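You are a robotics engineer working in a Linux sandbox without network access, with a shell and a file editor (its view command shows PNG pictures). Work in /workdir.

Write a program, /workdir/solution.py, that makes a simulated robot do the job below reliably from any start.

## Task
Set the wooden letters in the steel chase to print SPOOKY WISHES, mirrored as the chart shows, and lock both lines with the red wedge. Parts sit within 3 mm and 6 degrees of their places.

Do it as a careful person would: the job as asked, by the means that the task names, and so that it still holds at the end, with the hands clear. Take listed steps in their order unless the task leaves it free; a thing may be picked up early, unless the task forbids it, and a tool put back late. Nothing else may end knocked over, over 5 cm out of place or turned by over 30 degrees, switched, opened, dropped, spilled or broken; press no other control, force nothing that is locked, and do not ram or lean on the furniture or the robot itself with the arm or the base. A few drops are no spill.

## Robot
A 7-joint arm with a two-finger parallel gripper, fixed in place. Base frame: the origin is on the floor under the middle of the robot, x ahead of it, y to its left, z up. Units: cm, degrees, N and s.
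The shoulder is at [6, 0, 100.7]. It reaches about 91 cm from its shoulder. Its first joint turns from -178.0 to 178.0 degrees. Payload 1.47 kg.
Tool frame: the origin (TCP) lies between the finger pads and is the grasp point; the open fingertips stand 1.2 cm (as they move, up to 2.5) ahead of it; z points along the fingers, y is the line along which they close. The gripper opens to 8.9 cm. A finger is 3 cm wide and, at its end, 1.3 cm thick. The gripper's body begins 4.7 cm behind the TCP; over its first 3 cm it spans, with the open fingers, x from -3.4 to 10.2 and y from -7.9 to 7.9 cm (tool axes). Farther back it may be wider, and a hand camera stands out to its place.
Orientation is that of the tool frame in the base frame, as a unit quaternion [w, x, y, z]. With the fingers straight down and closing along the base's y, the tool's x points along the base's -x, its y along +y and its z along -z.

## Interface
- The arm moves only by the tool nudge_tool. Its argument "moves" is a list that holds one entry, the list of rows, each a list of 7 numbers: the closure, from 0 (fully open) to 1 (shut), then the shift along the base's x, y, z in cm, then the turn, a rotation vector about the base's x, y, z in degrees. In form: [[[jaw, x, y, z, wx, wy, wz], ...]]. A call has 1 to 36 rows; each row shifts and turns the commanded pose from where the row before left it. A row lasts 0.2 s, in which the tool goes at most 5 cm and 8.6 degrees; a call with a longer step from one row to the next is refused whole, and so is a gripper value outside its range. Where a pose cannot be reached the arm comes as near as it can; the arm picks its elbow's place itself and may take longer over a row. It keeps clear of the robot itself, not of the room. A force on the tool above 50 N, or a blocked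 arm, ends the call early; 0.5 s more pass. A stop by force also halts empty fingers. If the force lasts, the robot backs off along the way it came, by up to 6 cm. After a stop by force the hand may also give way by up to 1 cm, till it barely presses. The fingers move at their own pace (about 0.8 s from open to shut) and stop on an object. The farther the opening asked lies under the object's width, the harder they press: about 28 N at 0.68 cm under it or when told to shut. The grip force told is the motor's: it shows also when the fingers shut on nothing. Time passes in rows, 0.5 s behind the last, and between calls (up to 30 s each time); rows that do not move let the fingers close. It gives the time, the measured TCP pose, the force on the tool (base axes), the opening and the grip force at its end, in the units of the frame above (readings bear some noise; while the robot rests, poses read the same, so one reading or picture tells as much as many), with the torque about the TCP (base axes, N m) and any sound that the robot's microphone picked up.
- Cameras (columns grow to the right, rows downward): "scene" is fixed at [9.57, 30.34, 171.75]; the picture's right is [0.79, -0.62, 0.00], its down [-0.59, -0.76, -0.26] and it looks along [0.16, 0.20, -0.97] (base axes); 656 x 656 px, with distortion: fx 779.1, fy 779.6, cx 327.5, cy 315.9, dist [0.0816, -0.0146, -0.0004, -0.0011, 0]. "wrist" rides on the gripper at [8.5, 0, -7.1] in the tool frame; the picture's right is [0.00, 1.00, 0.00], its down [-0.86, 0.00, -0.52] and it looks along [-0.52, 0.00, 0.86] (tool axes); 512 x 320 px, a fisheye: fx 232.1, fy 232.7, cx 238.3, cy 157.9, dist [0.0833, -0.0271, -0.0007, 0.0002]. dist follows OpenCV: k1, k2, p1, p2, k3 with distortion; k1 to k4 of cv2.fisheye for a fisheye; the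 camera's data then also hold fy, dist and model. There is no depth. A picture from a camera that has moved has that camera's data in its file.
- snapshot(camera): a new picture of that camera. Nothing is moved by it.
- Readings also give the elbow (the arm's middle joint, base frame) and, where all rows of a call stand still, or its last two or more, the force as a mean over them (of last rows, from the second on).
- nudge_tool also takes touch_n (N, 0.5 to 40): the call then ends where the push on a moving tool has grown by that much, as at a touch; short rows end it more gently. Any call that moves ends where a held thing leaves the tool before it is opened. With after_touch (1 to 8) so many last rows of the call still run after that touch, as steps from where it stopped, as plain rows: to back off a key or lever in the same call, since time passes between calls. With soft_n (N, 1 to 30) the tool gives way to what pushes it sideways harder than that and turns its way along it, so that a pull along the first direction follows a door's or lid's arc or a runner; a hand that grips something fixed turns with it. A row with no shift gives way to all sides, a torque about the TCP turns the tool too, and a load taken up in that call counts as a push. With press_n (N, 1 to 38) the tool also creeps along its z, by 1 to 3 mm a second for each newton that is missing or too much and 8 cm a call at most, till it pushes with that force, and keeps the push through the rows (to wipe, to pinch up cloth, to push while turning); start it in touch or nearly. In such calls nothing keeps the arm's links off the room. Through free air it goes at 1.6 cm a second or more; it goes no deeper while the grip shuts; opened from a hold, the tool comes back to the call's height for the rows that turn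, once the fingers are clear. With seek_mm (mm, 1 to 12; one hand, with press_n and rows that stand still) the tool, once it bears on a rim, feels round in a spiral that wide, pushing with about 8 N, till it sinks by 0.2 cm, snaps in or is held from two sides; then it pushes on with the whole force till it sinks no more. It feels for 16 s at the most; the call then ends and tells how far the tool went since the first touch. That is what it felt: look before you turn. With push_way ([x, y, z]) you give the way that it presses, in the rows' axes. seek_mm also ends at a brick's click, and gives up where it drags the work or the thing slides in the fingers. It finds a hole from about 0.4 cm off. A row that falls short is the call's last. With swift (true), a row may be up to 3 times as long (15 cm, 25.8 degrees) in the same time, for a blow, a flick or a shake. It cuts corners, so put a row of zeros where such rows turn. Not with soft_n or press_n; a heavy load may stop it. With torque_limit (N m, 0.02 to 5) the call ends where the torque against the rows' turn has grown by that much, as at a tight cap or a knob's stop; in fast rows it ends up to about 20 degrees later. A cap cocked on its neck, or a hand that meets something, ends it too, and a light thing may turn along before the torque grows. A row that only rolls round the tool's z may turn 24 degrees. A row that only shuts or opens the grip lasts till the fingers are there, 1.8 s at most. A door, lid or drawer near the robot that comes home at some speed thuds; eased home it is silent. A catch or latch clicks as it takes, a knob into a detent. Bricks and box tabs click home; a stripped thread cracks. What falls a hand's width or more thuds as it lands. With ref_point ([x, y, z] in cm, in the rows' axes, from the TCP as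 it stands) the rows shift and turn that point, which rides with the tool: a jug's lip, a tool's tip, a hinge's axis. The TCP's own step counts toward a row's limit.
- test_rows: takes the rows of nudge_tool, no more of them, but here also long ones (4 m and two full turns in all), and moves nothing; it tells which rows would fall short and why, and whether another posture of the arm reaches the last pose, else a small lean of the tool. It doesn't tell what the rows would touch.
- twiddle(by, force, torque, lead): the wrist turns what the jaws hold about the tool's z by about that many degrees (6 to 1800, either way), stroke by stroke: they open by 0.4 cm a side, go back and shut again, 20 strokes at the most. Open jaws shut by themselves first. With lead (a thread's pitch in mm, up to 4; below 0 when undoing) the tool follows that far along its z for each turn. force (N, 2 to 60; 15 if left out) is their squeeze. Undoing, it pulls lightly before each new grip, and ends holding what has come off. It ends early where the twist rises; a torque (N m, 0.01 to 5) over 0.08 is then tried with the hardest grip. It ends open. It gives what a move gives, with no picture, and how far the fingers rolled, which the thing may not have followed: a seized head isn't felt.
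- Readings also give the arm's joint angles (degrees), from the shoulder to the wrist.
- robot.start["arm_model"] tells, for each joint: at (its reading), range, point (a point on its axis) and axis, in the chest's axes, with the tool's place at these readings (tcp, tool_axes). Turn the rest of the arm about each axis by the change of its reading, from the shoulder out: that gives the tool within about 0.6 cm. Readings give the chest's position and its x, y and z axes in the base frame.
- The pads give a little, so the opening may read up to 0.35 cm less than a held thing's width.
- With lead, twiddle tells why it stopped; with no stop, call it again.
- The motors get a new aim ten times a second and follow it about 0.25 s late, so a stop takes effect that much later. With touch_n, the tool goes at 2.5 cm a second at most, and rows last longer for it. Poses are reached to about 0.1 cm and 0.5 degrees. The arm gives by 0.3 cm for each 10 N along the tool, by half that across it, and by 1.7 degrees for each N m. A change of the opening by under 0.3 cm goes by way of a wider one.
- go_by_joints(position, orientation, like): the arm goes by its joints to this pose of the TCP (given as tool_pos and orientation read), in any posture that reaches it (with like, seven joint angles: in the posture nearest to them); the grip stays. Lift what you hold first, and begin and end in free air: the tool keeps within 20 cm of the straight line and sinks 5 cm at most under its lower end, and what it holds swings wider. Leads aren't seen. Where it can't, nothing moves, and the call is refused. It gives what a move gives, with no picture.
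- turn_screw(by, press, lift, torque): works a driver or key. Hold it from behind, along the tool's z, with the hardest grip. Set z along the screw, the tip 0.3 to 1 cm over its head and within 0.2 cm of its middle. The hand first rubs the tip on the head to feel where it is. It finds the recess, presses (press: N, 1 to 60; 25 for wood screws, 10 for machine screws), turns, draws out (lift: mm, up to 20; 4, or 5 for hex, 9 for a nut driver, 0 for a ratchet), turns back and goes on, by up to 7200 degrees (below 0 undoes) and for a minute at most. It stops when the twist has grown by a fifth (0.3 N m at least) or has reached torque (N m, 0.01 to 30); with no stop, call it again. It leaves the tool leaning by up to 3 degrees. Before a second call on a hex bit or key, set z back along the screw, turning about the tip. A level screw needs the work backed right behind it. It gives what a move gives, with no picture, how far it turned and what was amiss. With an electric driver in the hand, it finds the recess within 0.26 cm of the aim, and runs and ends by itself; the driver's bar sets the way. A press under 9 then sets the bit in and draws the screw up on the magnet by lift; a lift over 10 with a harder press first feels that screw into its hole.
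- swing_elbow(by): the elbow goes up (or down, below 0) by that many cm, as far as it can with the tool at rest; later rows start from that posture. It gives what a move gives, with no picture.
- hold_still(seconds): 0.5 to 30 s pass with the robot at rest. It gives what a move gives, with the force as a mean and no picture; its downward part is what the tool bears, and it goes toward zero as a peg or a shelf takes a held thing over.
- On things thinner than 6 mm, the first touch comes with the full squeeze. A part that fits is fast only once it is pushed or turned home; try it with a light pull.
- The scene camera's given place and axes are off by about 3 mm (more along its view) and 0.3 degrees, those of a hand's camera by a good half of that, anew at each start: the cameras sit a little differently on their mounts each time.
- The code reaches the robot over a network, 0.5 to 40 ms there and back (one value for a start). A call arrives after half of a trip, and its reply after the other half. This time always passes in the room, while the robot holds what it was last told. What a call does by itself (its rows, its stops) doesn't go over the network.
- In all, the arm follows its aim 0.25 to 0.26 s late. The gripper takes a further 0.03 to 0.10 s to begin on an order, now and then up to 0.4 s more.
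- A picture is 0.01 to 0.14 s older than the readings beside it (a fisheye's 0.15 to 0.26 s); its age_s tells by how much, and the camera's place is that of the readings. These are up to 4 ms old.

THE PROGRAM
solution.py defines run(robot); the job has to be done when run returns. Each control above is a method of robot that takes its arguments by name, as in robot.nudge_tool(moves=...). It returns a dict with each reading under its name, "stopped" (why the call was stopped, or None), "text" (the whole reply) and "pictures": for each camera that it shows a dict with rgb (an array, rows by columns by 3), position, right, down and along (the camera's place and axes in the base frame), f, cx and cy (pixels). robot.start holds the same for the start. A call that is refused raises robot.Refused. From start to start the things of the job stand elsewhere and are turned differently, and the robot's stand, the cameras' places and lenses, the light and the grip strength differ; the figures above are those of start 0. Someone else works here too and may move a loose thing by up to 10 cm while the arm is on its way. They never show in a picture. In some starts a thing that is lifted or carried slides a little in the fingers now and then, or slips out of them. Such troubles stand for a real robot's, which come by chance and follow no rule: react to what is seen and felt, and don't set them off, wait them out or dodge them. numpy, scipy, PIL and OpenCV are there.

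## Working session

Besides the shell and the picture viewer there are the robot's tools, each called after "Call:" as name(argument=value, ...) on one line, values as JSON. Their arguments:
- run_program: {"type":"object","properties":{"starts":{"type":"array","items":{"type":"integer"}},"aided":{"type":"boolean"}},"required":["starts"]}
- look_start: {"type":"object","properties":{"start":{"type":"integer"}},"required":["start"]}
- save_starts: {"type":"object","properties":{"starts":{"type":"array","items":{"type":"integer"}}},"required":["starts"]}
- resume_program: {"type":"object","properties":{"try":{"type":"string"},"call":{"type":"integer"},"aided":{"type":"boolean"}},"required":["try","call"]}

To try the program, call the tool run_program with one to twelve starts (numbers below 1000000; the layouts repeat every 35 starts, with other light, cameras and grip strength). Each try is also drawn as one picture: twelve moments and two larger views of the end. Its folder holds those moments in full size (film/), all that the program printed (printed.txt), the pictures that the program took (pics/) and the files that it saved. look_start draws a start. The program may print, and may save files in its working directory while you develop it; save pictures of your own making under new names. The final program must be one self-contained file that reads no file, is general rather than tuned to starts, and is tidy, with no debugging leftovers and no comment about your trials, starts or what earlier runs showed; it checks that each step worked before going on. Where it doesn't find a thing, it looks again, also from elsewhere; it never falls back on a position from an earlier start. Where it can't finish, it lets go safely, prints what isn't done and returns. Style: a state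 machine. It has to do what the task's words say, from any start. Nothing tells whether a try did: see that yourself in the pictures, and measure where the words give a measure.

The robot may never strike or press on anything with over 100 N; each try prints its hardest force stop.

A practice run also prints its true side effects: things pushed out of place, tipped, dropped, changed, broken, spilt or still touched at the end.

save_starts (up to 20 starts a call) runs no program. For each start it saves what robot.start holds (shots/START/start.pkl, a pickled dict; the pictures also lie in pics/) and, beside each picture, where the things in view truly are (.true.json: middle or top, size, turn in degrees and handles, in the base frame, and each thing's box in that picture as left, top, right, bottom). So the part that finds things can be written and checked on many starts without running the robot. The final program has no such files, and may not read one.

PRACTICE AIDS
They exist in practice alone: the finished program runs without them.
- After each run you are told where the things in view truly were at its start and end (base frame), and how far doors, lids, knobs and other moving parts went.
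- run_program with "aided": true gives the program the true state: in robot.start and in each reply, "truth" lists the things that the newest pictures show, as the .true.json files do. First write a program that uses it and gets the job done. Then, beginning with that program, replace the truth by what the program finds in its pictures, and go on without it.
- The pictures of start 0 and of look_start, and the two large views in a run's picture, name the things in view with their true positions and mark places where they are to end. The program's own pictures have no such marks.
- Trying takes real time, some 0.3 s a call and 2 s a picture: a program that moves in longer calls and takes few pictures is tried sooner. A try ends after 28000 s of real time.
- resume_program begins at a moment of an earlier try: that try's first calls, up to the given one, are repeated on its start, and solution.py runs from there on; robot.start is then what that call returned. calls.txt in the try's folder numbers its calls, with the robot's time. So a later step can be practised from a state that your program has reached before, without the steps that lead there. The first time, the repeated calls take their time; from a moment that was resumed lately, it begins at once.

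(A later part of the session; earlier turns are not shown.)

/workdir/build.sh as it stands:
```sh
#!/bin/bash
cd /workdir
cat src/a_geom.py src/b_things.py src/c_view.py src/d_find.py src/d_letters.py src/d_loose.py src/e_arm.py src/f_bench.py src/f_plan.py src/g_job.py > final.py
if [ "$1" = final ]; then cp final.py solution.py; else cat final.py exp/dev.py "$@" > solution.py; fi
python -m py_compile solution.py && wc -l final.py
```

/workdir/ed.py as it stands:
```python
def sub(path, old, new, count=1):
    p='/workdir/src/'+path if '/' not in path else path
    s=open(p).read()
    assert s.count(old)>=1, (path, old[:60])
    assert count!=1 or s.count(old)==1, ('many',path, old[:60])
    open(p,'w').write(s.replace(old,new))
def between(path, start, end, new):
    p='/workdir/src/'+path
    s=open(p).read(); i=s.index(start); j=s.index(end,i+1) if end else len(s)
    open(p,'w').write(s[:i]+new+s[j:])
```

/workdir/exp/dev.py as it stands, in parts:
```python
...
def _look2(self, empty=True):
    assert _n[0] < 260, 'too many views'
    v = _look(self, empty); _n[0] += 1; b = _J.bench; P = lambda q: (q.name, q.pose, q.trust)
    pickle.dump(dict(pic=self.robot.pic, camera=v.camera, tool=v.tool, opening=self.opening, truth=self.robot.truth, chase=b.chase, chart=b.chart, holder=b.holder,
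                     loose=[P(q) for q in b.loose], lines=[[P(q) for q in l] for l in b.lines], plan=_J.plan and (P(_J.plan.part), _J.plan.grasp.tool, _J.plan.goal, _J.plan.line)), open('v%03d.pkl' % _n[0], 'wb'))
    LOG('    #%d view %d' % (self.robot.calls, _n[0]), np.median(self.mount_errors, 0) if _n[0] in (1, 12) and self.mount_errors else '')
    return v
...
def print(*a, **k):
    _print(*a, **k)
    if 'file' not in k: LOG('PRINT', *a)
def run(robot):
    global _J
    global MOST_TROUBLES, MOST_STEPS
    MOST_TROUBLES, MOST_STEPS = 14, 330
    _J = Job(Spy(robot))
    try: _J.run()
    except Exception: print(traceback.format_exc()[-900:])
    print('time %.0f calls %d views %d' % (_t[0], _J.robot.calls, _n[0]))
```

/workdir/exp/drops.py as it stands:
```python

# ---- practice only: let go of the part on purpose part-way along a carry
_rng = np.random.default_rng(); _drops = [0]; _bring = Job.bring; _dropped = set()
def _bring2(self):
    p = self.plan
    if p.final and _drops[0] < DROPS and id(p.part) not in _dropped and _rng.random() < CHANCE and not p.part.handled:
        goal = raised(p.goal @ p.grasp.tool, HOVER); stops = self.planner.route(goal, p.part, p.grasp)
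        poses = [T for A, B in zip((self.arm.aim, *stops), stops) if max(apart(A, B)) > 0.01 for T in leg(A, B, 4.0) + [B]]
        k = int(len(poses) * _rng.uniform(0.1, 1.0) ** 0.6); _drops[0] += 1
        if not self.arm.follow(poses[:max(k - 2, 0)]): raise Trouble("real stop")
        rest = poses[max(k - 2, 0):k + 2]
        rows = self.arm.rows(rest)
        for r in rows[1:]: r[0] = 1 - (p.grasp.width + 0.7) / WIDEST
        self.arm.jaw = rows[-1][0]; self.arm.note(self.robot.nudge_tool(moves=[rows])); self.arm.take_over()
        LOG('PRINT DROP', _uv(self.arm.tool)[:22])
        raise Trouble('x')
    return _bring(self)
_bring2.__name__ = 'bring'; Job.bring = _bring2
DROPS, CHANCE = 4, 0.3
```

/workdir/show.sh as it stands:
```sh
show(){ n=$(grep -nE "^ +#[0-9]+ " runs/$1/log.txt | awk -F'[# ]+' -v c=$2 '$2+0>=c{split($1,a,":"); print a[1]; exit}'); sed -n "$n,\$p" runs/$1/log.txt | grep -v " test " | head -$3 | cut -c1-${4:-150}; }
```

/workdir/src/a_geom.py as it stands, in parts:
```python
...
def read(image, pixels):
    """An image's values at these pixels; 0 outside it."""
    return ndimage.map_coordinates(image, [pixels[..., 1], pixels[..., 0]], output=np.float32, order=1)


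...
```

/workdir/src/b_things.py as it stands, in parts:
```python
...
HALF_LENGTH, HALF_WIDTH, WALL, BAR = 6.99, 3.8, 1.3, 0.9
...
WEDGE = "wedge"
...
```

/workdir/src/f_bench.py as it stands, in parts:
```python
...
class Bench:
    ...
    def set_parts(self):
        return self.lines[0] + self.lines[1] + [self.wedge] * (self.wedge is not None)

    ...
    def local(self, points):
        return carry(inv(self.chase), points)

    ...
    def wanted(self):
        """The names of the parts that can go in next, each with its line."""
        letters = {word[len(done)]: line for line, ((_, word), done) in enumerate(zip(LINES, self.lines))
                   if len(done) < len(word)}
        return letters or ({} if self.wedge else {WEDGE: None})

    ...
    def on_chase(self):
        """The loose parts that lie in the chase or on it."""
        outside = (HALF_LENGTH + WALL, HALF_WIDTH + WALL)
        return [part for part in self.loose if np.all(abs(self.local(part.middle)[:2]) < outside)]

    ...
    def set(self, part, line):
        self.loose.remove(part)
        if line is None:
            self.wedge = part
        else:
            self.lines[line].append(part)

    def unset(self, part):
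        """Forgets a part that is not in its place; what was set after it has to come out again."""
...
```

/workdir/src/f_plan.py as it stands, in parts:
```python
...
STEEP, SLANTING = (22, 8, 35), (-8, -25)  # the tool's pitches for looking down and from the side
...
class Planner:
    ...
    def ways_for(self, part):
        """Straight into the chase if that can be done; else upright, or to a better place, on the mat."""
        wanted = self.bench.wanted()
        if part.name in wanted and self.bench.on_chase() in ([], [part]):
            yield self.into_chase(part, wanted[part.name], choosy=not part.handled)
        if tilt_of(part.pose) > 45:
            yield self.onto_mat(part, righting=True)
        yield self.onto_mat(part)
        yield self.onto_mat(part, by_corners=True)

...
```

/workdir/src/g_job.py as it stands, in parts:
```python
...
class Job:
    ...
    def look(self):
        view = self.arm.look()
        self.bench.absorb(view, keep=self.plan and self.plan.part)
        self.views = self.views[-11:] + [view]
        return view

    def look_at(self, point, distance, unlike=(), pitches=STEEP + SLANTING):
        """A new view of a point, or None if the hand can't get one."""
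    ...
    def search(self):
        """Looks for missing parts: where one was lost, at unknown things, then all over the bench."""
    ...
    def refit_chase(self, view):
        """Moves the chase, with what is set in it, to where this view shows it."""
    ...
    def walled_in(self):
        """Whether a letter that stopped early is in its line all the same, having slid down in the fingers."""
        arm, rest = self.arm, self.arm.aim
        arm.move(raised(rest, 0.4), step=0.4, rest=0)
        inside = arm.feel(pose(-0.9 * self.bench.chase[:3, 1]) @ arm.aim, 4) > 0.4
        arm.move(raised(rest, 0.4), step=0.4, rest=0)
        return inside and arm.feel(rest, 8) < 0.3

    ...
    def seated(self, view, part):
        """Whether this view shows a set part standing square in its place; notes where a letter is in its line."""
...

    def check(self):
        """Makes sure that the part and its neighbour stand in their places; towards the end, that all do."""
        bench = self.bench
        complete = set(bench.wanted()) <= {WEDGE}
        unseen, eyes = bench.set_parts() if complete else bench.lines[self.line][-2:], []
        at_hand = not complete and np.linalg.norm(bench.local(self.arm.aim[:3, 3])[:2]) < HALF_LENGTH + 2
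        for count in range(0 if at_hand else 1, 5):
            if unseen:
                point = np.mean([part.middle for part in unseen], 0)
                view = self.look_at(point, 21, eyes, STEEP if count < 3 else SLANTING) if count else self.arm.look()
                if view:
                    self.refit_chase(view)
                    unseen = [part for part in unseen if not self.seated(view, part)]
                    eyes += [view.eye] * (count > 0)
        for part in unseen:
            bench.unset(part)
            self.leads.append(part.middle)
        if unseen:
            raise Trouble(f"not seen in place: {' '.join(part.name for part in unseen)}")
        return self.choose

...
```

```bash
cd /workdir && python - <<'E'
from ed import sub
s=open('src/g_job.py').read()
a=s.index('    def check(self):'); b=s.index('        for part in unseen:\n            bench.unset(part)')
s=s[:a]+'''    def check(self):
        """Makes sure that the part and its neighbour stand in their places; towards the end, all from two sides."""
        bench = self.bench
        complete = set(bench.wanted()) <= {WEDGE}
        unseen, eyes = Counter(bench.set_parts() * 2 if complete else bench.lines[self.line][-2:]), []
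        at_hand = not complete and np.linalg.norm(bench.local(self.arm.aim[:3, 3])[:2]) < HALF_LENGTH + 2
        for pitches in [None] * at_hand + [STEEP] * (4 if complete else 2) + [SLANTING] * 2:
            if unseen:
                point = np.mean([part.middle for part in unseen], 0)
                view = self.look_at(point, 21, eyes, pitches) if pitches else self.arm.look()
                if view:
                    self.refit_chase(view)
                    unseen -= Counter(part for part in unseen if self.seated(view, part))
                    eyes += [view.eye] if pitches else []
'''+s[b:]
s=s.replace("for pitches in [None] * at_hand +","for pitches in [None] * int(at_hand) +")
open('src/g_job.py','w').write(s)
sub('src/f_plan.py','''        if part.name in wanted and self.bench.on_chase() in ([], [part]):
''','''        if part.name in wanted and not self.bench.on_chase():
''')
sub('src/f_plan.py','''        """Straight into the chase if that can be done; else upright, or to a better place, on the mat."""''','''        """Straight into a chase with nothing loose in it; else upright, or to a better place, on the mat."""''')
E
./build.sh; . ./show.sh; ./lg.sh 033_start260 | sed 's/<<#[0-9]* \(OFF\|HIGH\)[^>]*>>//g' | cut -c1-1500;  ./lg.sh 033_start229 | sed 's/<<#[0-9]* \(OFF\|HIGH\)[^>]*>>//g' | cut -c1-800
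```

```text
1985 final.py
033_start260: [wedge] sea[wedge 0.88 err 0.0 t0/0] stu #47 S [0.90S f0.014]x0 i(-0.01) #69 P [0.94P]|45  <<#82 grasp: the fingers did not close on P>> rec unw #90 P [0.96P]|45  i(-0.06) unw #123 O [0.89O]x0 i(2.14) clo(0.03) #157 O [0.88O]x20 i(2.36) clo(-0.05) #201 K [0.91K]x0  i(2.03) clo(-0.01) #243 Y [0.97Y]|20>mat set #260 Y [0.95Y]x0 i(1.31) clo(0.01) W|0 #311 I [0.91I]x10 i(2.12) clo(0.77) clo(0.03) stu #372 S [0.91S f0.004]|10 {#385 616s n22  [11.54 -2.75  7.22]  row 2: SLIP; the co} <<#385 bring: stopped>> rec sea stu S|10 #420 H [0.95H]|60>mat {#437 708s n7  [10.37 11.75  6.24]  row 1: SLIP; the com} <<#437 bring: stopped>> rec unw sea #449 H [0.94H]|20>mat set #470 H [0.92H]|0  i (-0.02) #492 E [0.92E]|0 i(0.58) clo(-0.04) stu #527 S [0.92S f0.005]|10  {#540 886s n36  [-5.25 -2.43  8.43]  row 36: SLIP; the c} <<#540 bring: stopped>> rec sea[S] sea[S 0.57 err 0.1 t90/90] #621 S x70>mat set unw stu S|0 #681 wedge |0  i  put set(0.33) sea[wedge 0.87 err 0.0 t0/0] clo(0.14) #749 wedge |0  i put set(-0.04) sea[wedge 0.87 err 0.1 t0/0] #806 wedge |0 i (-0.03) <<#835 DONE>> <<#835 time 1423 calls 835 views 120>>
033_start229: [wedge] sea[wedge 0.84 err 0.1 t0/0] stu #42 S [0.92S f0.011]|0  i (0.41) clo(0.17) #74 P [0.96P]|0  i(-0.02) O|0 #114 O [0.87O][0.90O]|0 i(-0.06) #138 K [0.94K]|0 {#151 235s n36  [17.66  2.99  7.98]  row 20: SLIP; the c} <<#151 bring: stopped>> rec sea K|10 #176 Y [0.94Y]x20>mat set #195 Y [0.97Y]|10 i (0.03) #221 W [0.93W]|0  i(-0.07) I|0 stu #267 S [0.96S f0.008]|0  i  {#291 440s n5 4 [ 0.82 -2.75  5.31]  row 4: SLIP; the co} <<#296 iert: S has slipped>> rec sea stu #306 S [0.93S f0.011]|0  <<#317 grasp: the fingers did not close on S>> rec sea stu S|0 #349 H [0.92H]|30 i (-0.03) #375 E [0.95E]|0  i(0.05) stu #401 S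 [0.92S f0.012]x20>mat set #420 S [0.95S f0.017]|0 i (-0.05) #462 wedge |10  i(-0.04) <<#496 DONE>> <<#496 time 757 calls 496 views 66>>
```

```bash
cd /workdir && python - <<'E'
import glob,re,numpy as np
for d in sorted(glob.glob('runs/03[23]*/log.txt')):
    st='';F=[];G=[]
    for l in open(d):
        if l.strip() and not l.startswith((' ','PRINT')): st=l.split()[0]
        m=re.search(r'F \[(.*?)\]',l)
        if m and st in('BRING','APPROACH'): F.append([float(x) for x in m.group(1).split()])
        if m and st=='RELEASE' and ' n1 ' in l: G.append([float(x) for x in m.group(1).split()])
    print(d[5:17],np.mean(F,0).round(1),np.std(F,0).round(1),'opened',np.std(G,0).round(1))
E
sed -i 's/inside = arm.feel(pose(-0.9 \* self.bench.chase\[:3, 1\]) @ arm.aim, 4) > 0.4/inside = arm.feel(pose(-0.9 * self.bench.chase[:3, 1]) @ arm.aim, 3, 0.1) > 0.4/' src/g_job.py; grep -n "inside =" src/g_job.py; grep -c "clo(" <(./lg.sh 033_start260); . ./show.sh; show 033_start260 335 14 140
```

```text
032_start215 [ 0.2  0.  -0.1] [0.5 0.5 0.5] opened [0.6 0.8 0.5]
032_start217 [ 0.  -0.1  0. ] [0.5 0.5 0.6] opened [0.7 0.6 0.4]
032_start225 [ 0.1 -0.  -0.1] [0.6 0.4 0.4] opened [0.5 0.3 0.7]
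032_start233 [ 0.   0.  -0.1] [0.5 0.5 0.7] opened [0.6 0.6 0.5]
033_start229 [ 0.1 -0.1  0. ] [0.5 0.5 0.6] opened [0.5 0.5 0.8]
033_start230 [-0.  -0.  -0.1] [0.5 0.5 0.7] opened [0.6 0.5 0.6]
033_start232 [ 0.1  0.  -0.1] [0.5 0.6 0.5] opened [0.6 0.5 0.7]
033_start242 [-0.1 -0.1 -0.1] [0.6 0.6 0.6] opened [0.6 0.6 0.6]
033_start250 [ 0.   0.1 -0. ] [0.6 0.6 0.5] opened [0.6 0.  0.4]
033_start260 [ 0.1  0.1 -0. ] [0.4 0.6 0.5] opened [0.7 0.5 1.2]
282:        inside = arm.feel(pose(-0.9 * self.bench.chase[:3, 1]) @ arm.aim, 3, 0.1) > 0.4
1
    #335 552s n2  [ 1.41 -3.28  4.43] yaw -90.0 tilt 170 F [ 1. -0. -1.] op 1.31 J [-38  19  30  29]  
    #336 553s n4 4 [ 1.17 -3.19  4.53] yaw -90.0 tilt 170 F [-1. -1.  0.] op 1.31 J [-38  19  30  30]  
RELEASE I
    #337 554s n1  [ 1.18 -3.03  4.5 ] yaw -90.0 tilt 170 F [0. 0. 1.] op 1.92 J [-38  19  30  30]  
    #338 556s n7  [ 1.29 -3.12  7.51] yaw -90.0 tilt 170 F [ 1.  0. -0.] op 1.92 J [-42  17  34  31]  
CHECK I
    #339 view 47 
  slack 2.12
CHOOSE I
  plan I [ 1.11 -2.35  0.5 ] yaw 0.0 tilt 0 | G [-0.   -0.68  3.87] yaw -90.0 tilt 10.0 op 2.7 | goal [ 1.59 -2.32  0.5 ] yaw 0.1 tilt 0 Tru
CLOSE_GAP I
    #340 558s n1  [ 1.28 -3.08  7.5 ] yaw -89.8 tilt 170 F [ 0.  0. -0.] op 0.02 J [-42  17  34  31]  
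    #343 560s n6  [-1.63 -2.18  7.74] yaw -90.0 tilt 170 F [-0. -1. -0.] op 0.02 J [-40  18  38  32]  
    #344 563s n11 4 [-1.66 -2.35  3.84] yaw -90.0 tilt 170 F [0. 0. 0.] op 0.02 J [-36  21  33  30]  
```

```bash
cd /workdir && sed -i 's/_rng.uniform(0.1, 1.0) \*\* 0.6/_rng.uniform(0.1, 1.0) ** 0.25/' exp/drops.py && sed -i 's/MOST_TROUBLES, MOST_STEPS = 14, 330/MOST_TROUBLES, MOST_STEPS = 20, 450/; s/_n\[0\] < 260/_n[0] < 400/' exp/dev.py && ./build.sh exp/drops.py
```

```text
1985 final.py
```

Call:
run_program(starts=[246,249,253,258,264,271], aided=true)

```text
start 246: the program ran to its end; ended at 1911 s after 992 calls; force stops 0; side effects: none; picture: runs/034_start246/film.png
truly, at the start (base frame, cm): letter s block middle [66.2, 36.9, 76.2], turned -122.0 degrees; letter p block middle [40.5, 42.7, 76.2], turned -87.0 degrees; letter o block middle [50.9, 48.8, 76.2], turned 150.0 degrees; letter o block middle [57.6, 46.9, 76.2], turned 147.0 degrees; letter k block middle [46.8, 32.3, 76.2], turned -120.0 degrees; letter y block middle [46.7, 60.6, 76.2], turned -7.0 degrees; letter w block middle [44.9, 53.0, 76.2], turned 3.0 degrees; letter i block middle [44.4, 37.9, 76.2], turned 174.0 degrees; letter s block middle [55.7, 54.9, 76.2], turned 50.0 degrees; letter h block middle [47.0, 44.1, 76.2], turned 8.0 degrees; letter e block middle [50.8, 37.3, 76.2], turned 40.0 degrees; letter s block middle [62.6, 48.6, 76.2], turned 51.0 degrees; locking wedge middle [57.4, 40.9, 77.0], turned -50.0 degrees; type chart middle [30.3, 74.7, 83.1], turned -39.0 degrees; pen pot middle [62.6, 60.5, 79.9], turned 135.0 degrees
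truly, at the end (base frame, cm): letter s block middle [35.9, 56.9, 76.7], turned -45.0 degrees; letter p block middle [34.6, 58.3, 76.7], turned -45.0 degrees; letter o block middle [33.1, 59.7, 76.7], turned -45.0 degrees; letter o block middle [31.6, 61.2, 76.7], turned 135.0 degrees; letter k block middle [30.1, 62.7, 76.7], turned -45.0 degrees; letter y block middle [28.6, 64.3, 76.7], turned -45.0 degrees; letter w block middle [32.1, 54.1, 76.7], turned -45.0 degrees; letter i block middle [30.6, 55.7, 76.7], turned -45.0 degrees; letter s block middle [29.4, 56.7, 76.7], turned -45.0 degrees; letter h block middle [28.0, 58.2, 76.7], turned 135.0 degrees; letter e block middle [26.5, 59.7, 76.7], turned -45.0 degrees; letter s block middle [25.2, 61.0, 76.7], turned -45.0 degrees; locking wedge middle [25.5, 63.9, 77.5], turned -45.0 degrees; pen pot middle [62.6, 60.5, 79.9], turned 135.0 degrees; type chart middle [30.3, 74.7, 83.1], turned -39.0 degrees; eraser middle [67.2, 68.6, 75.6], turned 155.0 degrees
truly, parts that move: desk lamp switch slides from 0 (shut) to 2 (open) mm: -0 at the start, -0 to -0 on the way, -0 at the end
bring: x
bring: the arm was stopped on its way
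bring: the arm was stopped on its way
bring: x
bring: real stop
search: the arm was stopped on its way
bring: x
bring: the arm was stopped on its way
bring: the arm was stopped on its way
grasp: the arm was stopped on its way
SPOOKY WISHES is set and locked.
time 1910 calls 992 views 150

start 249: the program ran to its end; ended at 1204 s after 674 calls; force stops 0; side effects: none; picture: runs/034_start249/film.png
truly, at the start (base frame, cm): letter s block middle [59.2, 40.7, 76.2], turned -114.0 degrees; letter p block middle [45.9, 66.0, 76.2], turned 166.0 degrees; letter o block middle [41.4, 51.4, 76.2], turned 144.0 degrees; letter o block middle [45.4, 44.2, 76.2], turned -44.0 degrees; letter k block middle [57.1, 47.2, 76.2], turned 129.0 degrees; letter y block middle [36.2, 53.4, 76.2], turned 75.0 degrees; letter w block middle [51.4, 33.6, 76.2], turned -92.0 degrees; letter i block middle [49.9, 46.9, 76.2], turned -120.0 degrees; letter s block middle [29.6, 52.0, 76.2], turned 115.0 degrees; letter h block middle [40.9, 58.8, 76.2], turned 148.0 degrees; letter e block middle [33.7, 48.8, 76.2], turned -168.0 degrees; letter s block middle [34.6, 62.0, 76.2], turned 175.0 degrees; locking wedge middle [41.2, 39.4, 77.0], turned -106.0 degrees
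truly, at the end (base frame, cm): letter s block middle [18.1, 68.1, 76.7], turned -45.0 degrees; letter p block middle [27.5, 65.3, 76.7], turned -45.0 degrees; letter o block middle [26.0, 66.8, 76.7], turned -45.0 degrees; letter o block middle [24.6, 68.3, 76.7], turned 135.0 degrees; letter k block middle [23.0, 69.8, 76.7], turned -45.0 degrees; letter y block middle [21.5, 71.3, 76.7], turned -45.0 degrees; letter w block middle [25.0, 61.1, 76.7], turned -45.0 degrees; letter i block middle [23.5, 62.7, 76.7], turned -45.0 degrees; letter s block middle [28.8, 64.1, 76.7], turned -45.0 degrees; letter h block middle [20.9, 65.3, 76.7], turned 135.0 degrees; letter e block middle [19.4, 66.8, 76.7], turned -45.0 degrees; letter s block middle [22.4, 63.8, 76.7], turned -45.0 degrees; locking wedge middle [18.6, 71.0, 77.5], turned -45.0 degrees; type chart middle [33.5, 78.8, 83.1], turned -50.0 degrees; pen pot middle [55.5, 67.5, 79.9], turned 135.0 degrees; mounted word stamp middle [45.8, 93.0, 76.1], turned 177.0 degrees
truly, parts that move: desk lamp switch slides from 0 (shut) to 2 (open) mm: -0 at the start, -0 to -0 on the way, -0 at the end
bring: x
bring: x
bring: x
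bring: x
SPOOKY WISHES is set and locked.
time 1204 calls 674 views 104

start 253: the program ran to its end; ended at 745 s after 456 calls; force stops 0; side effects: none; picture: runs/034_start253/film.png
truly, at the start (base frame, cm): letter s block middle [52.9, 42.0, 76.2], turned 44.0 degrees; letter p block middle [36.3, 38.4, 76.2], turned -118.0 degrees; letter o block middle [36.4, 51.5, 76.2], turned -35.0 degrees; letter o block middle [48.3, 52.5, 76.2], turned 135.0 degrees; letter k block middle [53.4, 49.2, 76.2], turned 133.0 degrees; letter y block middle [45.9, 47.9, 76.2], turned 86.0 degrees; letter w block middle [42.6, 43.9, 76.2], turned 145.0 degrees; letter i block middle [49.4, 24.5, 76.2], turned 16.0 degrees; letter s block middle [44.9, 56.6, 76.2], turned 46.0 degrees; letter h block middle [39.6, 33.7, 76.2], turned 100.0 degrees; letter e block middle [35.3, 67.3, 76.2], turned 125.0 degrees; letter s block middle [30.9, 45.0, 76.2], turned -175.0 degrees; locking wedge middle [52.0, 32.9, 77.4], turned -45.0 degrees; pen pot middle [55.5, 60.5, 79.9], turned 135.0 degrees; desk lamp middle [74.6, 59.7, 97.8], turned 135.0 degrees; desk lamp switch middle [66.2, 57.9, 77.2], slid to -0.0 (shut 0.0, open 0.2)
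truly, at the end (base frame, cm): letter s block middle [28.8, 56.9, 76.7], turned -45.0 degrees; letter p block middle [27.5, 58.3, 76.7], turned -45.0 degrees; letter o block middle [26.1, 59.7, 76.7], turned 135.0 degrees; letter o block middle [24.6, 61.2, 76.7], turned 135.0 degrees; letter k block middle [23.0, 62.7, 76.7], turned -45.0 degrees; letter y block middle [21.5, 64.2, 76.7], turned -45.0 degrees; letter w block middle [25.1, 54.1, 76.7], turned -45.0 degrees; letter i block middle [23.5, 55.6, 76.7], turned -45.0 degrees; letter s block middle [18.1, 61.0, 76.7], turned -45.0 degrees; letter h block middle [20.9, 58.2, 76.7], turned 135.0 degrees; letter e block middle [19.4, 59.7, 76.7], turned -45.0 degrees; letter s block middle [22.4, 56.7, 76.7], turned -45.0 degrees; locking wedge middle [18.4, 63.9, 77.5], turned 135.0 degrees; pen pot middle [55.5, 60.5, 79.9], turned 135.0 degrees; type chart middle [18.7, 75.1, 83.1], turned -22.0 degrees; eraser middle [60.1, 68.6, 75.6], turned 155.0 degrees
truly, parts that move: desk lamp switch slides from 0 (shut) to 2 (open) mm: -0 at the start, -0 to -0 on the way, -0 at the end; swing lid turns from 0 (shut) to 80 (open) degrees: 0 at the start, 0 to 0 on the way, 0 at the end
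bring: x
SPOOKY WISHES is set and locked.
time 745 calls 456 views 65

start 258: the program ran to its end; ended at 1229 s after 649 calls; force stops 0; side effects: none; picture: runs/034_start258/film.png
truly, at the start (base frame, cm): letter s block middle [30.4, 35.8, 76.2], turned 18.0 degrees; letter p block middle [39.2, 45.5, 76.2], turned -35.0 degrees; letter o block middle [48.3, 37.2, 76.2], turned -44.0 degrees; letter o block middle [40.1, 30.0, 76.2], turned -24.0 degrees; letter k block middle [26.3, 38.7, 76.2], turned 154.0 degrees; letter y block middle [32.4, 30.0, 76.2], turned -103.0 degrees; letter w block middle [44.8, 46.7, 76.2], turned -138.0 degrees; letter i block middle [35.9, 47.1, 76.2], turned 134.0 degrees; letter s block middle [37.3, 34.9, 76.2], turned -96.0 degrees; letter h block middle [32.2, 43.0, 76.2], turned -39.0 degrees; letter e block middle [43.8, 15.0, 76.2], turned -131.0 degrees; letter s block middle [47.4, 28.6, 76.2], turned 82.0 degrees; locking wedge middle [53.5, 32.3, 77.0], turned -48.0 degrees
truly, at the end (base frame, cm): letter s block middle [18.9, 46.1, 76.7], turned -45.0 degrees; letter p block middle [24.0, 47.7, 76.7], turned -45.0 degrees; letter o block middle [21.0, 50.6, 76.7], turned -45.0 degrees; letter o block middle [22.5, 49.1, 76.7], turned -45.0 degrees; letter k block middle [19.5, 52.2, 76.7], turned -45.0 degrees; letter y block middle [18.0, 53.6, 76.7], turned -45.0 degrees; letter w block middle [21.5, 43.5, 76.7], turned -45.0 degrees; letter i block middle [20.0, 45.1, 76.7], turned 135.0 degrees; letter s block middle [14.6, 50.4, 76.7], turned -45.0 degrees; letter h block middle [17.4, 47.6, 76.7], turned -45.0 degrees; letter e block middle [15.9, 49.1, 76.7],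 turned -45.0 degrees; letter s block middle [25.3, 46.4, 76.7], turned -45.0 degrees; locking wedge middle [15.1, 53.3, 77.5], turned -45.0 degrees; type chart middle [26.8, 61.7, 83.1], turned -39.0 degrees; pen pot middle [52.0, 49.9, 79.9], turned 135.0 degrees; mounted word stamp middle [42.2, 75.3, 76.1], turned 177.0 degrees
truly, parts that move: desk lamp switch slides from 0 (shut) to 2 (open) mm: -0 at the start, -0 to -0 on the way, -0 at the end
bring: x
bring: x
bring: x
SPOOKY WISHES is set and locked.
time 1229 calls 649 views 97

start 264: the program ran to its end; ended at 2098 s after 1110 calls; force stops 0; side effects: none; picture: runs/034_start264/film.png
truly, at the start (base frame, cm): letter s block middle [42.6, 59.0, 76.2], turned -49.0 degrees; letter p block middle [26.2, 49.4, 76.2], turned 103.0 degrees; letter o block middle [40.4, 33.9, 76.2], turned 78.0 degrees; letter o block middle [41.1, 51.0, 76.2], turned -74.0 degrees; letter k block middle [51.8, 44.8, 76.2], turned 68.0 degrees; letter y block middle [46.2, 55.1, 76.2], turned -19.0 degrees; letter w block middle [33.4, 44.4, 76.2], turned -130.0 degrees; letter i block middle [32.3, 50.3, 76.2], turned -31.0 degrees; letter s block middle [43.1, 45.5, 76.2], turned 143.0 degrees; letter h block middle [34.1, 65.2, 76.2], turned 64.0 degrees; letter e block middle [26.1, 58.0, 76.2], turned -143.0 degrees; letter s block middle [31.3, 60.2, 76.2], turned -123.0 degrees; locking wedge middle [44.9, 39.9, 77.4], turned -45.0 degrees; type chart middle [20.6, 77.8, 83.1], turned -42.0 degrees; pen pot middle [48.4, 67.5, 79.9], turned 135.0 degrees
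truly, at the end (base frame, cm): letter s block middle [11.1, 68.1, 76.7], turned -45.0 degrees; letter p block middle [20.4, 65.4, 76.7], turned -45.0 degrees; letter o block middle [17.5, 68.3, 76.7], turned -45.0 degrees; letter o block middle [19.0, 66.8, 76.7], turned -45.0 degrees; letter k block middle [16.0, 69.8, 76.7], turned -45.0 degrees; letter y block middle [14.5, 71.4, 76.7], turned -45.0 degrees; letter w block middle [18.0, 61.2, 76.7], turned -45.0 degrees; letter i block middle [16.4, 62.7, 76.7], turned -45.0 degrees; letter s block middle [21.7, 64.0, 76.7], turned -45.0 degrees; letter h block middle [13.8, 65.3, 76.7], turned -45.0 degrees; letter e block middle [12.4, 66.8, 76.7], turned -45.0 degrees; letter s block middle [15.3, 63.8, 76.7], turned -45.0 degrees; locking wedge middle [11.5, 71.0, 77.5], turned 135.0 degrees; type chart middle [20.6, 77.8, 83.1], turned -42.0 degrees; pen pot middle [48.4, 67.5, 79.9], turned 135.0 degrees; mounted word stamp middle [38.7, 93.0, 76.1], turned 177.0 degrees
truly, parts that move: desk lamp switch slides from 0 (shut) to 2 (open) mm: -0 at the start, -0 to -0 on the way, -0 at the end
grasp: the fingers did not close on S
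bring: x
grasp: the arm was stopped on its way
bring: x
bring: the arm was stopped on its way
bring: the arm was stopped on its way
bring: x
bring: x
check: not seen in place: Y
SPOOKY WISHES is set and locked.
time 2098 calls 1110 views 154

start 271: the program ran to its end; ended at 1001 s after 563 calls; force stops 0; side effects: none; picture: runs/034_start271/film.png
truly, at the start (base frame, cm): letter s block middle [40.0, 37.6, 76.2], turned 77.0 degrees; letter p block middle [60.3, 34.2, 76.2], turned 80.0 degrees; letter o block middle [54.3, 39.9, 76.2], turned -159.0 degrees; letter o block middle [44.7, 32.0, 76.2], turned -101.0 degrees; letter k block middle [36.1, 47.8, 76.2], turned -21.0 degrees; letter y block middle [37.1, 42.2, 76.2], turned 111.0 degrees; letter w block middle [48.2, 38.8, 76.2], turned -51.0 degrees; letter i block middle [53.7, 48.3, 76.2], turned -82.0 degrees; letter s block middle [40.0, 52.8, 76.2], turned -100.0 degrees; letter h block middle [44.4, 45.0, 76.2], turned 49.0 degrees; letter e block middle [48.4, 24.4, 76.2], turned -104.0 degrees; letter s block middle [46.6, 54.1, 76.2], turned 47.0 degrees; locking wedge middle [55.8, 22.6, 77.0], turned -38.0 degrees
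truly, at the end (base frame, cm): letter s block middle [32.4, 53.5, 76.7], turned -45.0 degrees; letter p block middle [31.1, 54.8, 76.7], turned -45.0 degrees; letter o block middle [28.1, 57.7, 76.7], turned -45.0 degrees; letter o block middle [29.6, 56.2, 76.7], turned -45.0 degrees; letter k block middle [26.6, 59.2, 76.7], turned -45.0 degrees; letter y block middle [25.1, 60.8, 76.7], turned -45.0 degrees; letter w block middle [28.6, 50.6, 76.7], turned -45.0 degrees; letter i block middle [27.0, 52.1, 76.7], turned -45.0 degrees; letter s block middle [25.9, 53.2, 76.7], turned -45.0 degrees; letter h block middle [24.5, 54.7, 76.7], turned 135.0 degrees; letter e block middle [22.9, 56.2, 76.7], turned -45.0 degrees; letter s block middle [21.6, 57.5, 76.7], turned -45.0 degrees; locking wedge middle [22.0, 60.4, 77.5], turned 135.0 degrees; type chart middle [34.4, 70.7, 83.1], turned -41.0 degrees; pen pot middle [59.0, 56.9, 79.9], turned 135.0 degrees; mounted word stamp middle [49.3, 82.3, 76.1], turned 177.0 degrees
truly, parts that move: desk lamp switch slides from 0 (shut) to 2 (open) mm: -0 at the start, -0 to -0 on the way, -0 at the end; swing lid turns from 0 (shut) to 80 (open) degrees: 0 at the start, 0 to 0 on the way, 0 at the end
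bring: x
bring: x
bring: x
SPOOKY WISHES is set and locked.
time 1001 calls 563 views 84
```

```bash
cd /workdir && cat build.sh && ./build.sh final && wc -l solution.py && ls && ls runs | tail -20
```

```text
#!/bin/bash
cd /workdir
cat src/a_geom.py src/b_things.py src/c_view.py src/d_find.py src/d_letters.py src/d_loose.py src/e_arm.py src/f_bench.py src/f_plan.py src/g_job.py > final.py
if [ "$1" = final ]; then cp final.py solution.py; else cat final.py exp/dev.py "$@" > solution.py; fi
python -m py_compile solution.py && wc -l final.py
1985 final.py
1985 solution.py
__pycache__
a.txt
b.txt
blk0.pkl
build.sh
cam.py
chk.pkl
e1.py
ed.py
exp
f1.py
f2.py
f3.py
f4.py
f5.py
f6.py
final.py
fitgeo.py
fix010.pkl
g2.py
g3.py
gly0.pkl
gridfit.py
held.py
ins.py
lay.py
lg.sh
lib0.py
m.png
mkglyph.py
mkstate.py
mont.py
mount010.pkl
pics
ref0.pkl
runs
seat.pkl
shots
show.sh
solution.py
src
src_015
src_019
src_022
src_024
src_026
stand0.pkl
stand1.pkl
start0
t.py
t1.py
t10.py
t11.py
t12.py
t13.py
t14.py
t15.py
t16.py
t17.py
t18.py
t19.py
t2.py
t20.py
t21.py
t3.py
t30.py
t31.py
t32.py
t33.py
t34.py
t4.py
t5.py
t6.py
t7.py
t8.py
t9.py
tp.pkl
tv.py
v
vv.py
world010.pkl
031_start197
031_start200
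031_start205
031_start207
032_start215
032_start217
032_start225
032_start233
033_start229
033_start230
033_start232
033_start242
033_start250
033_start260
034_start246
034_start249
034_start253
034_start258
034_start264
034_start271
```

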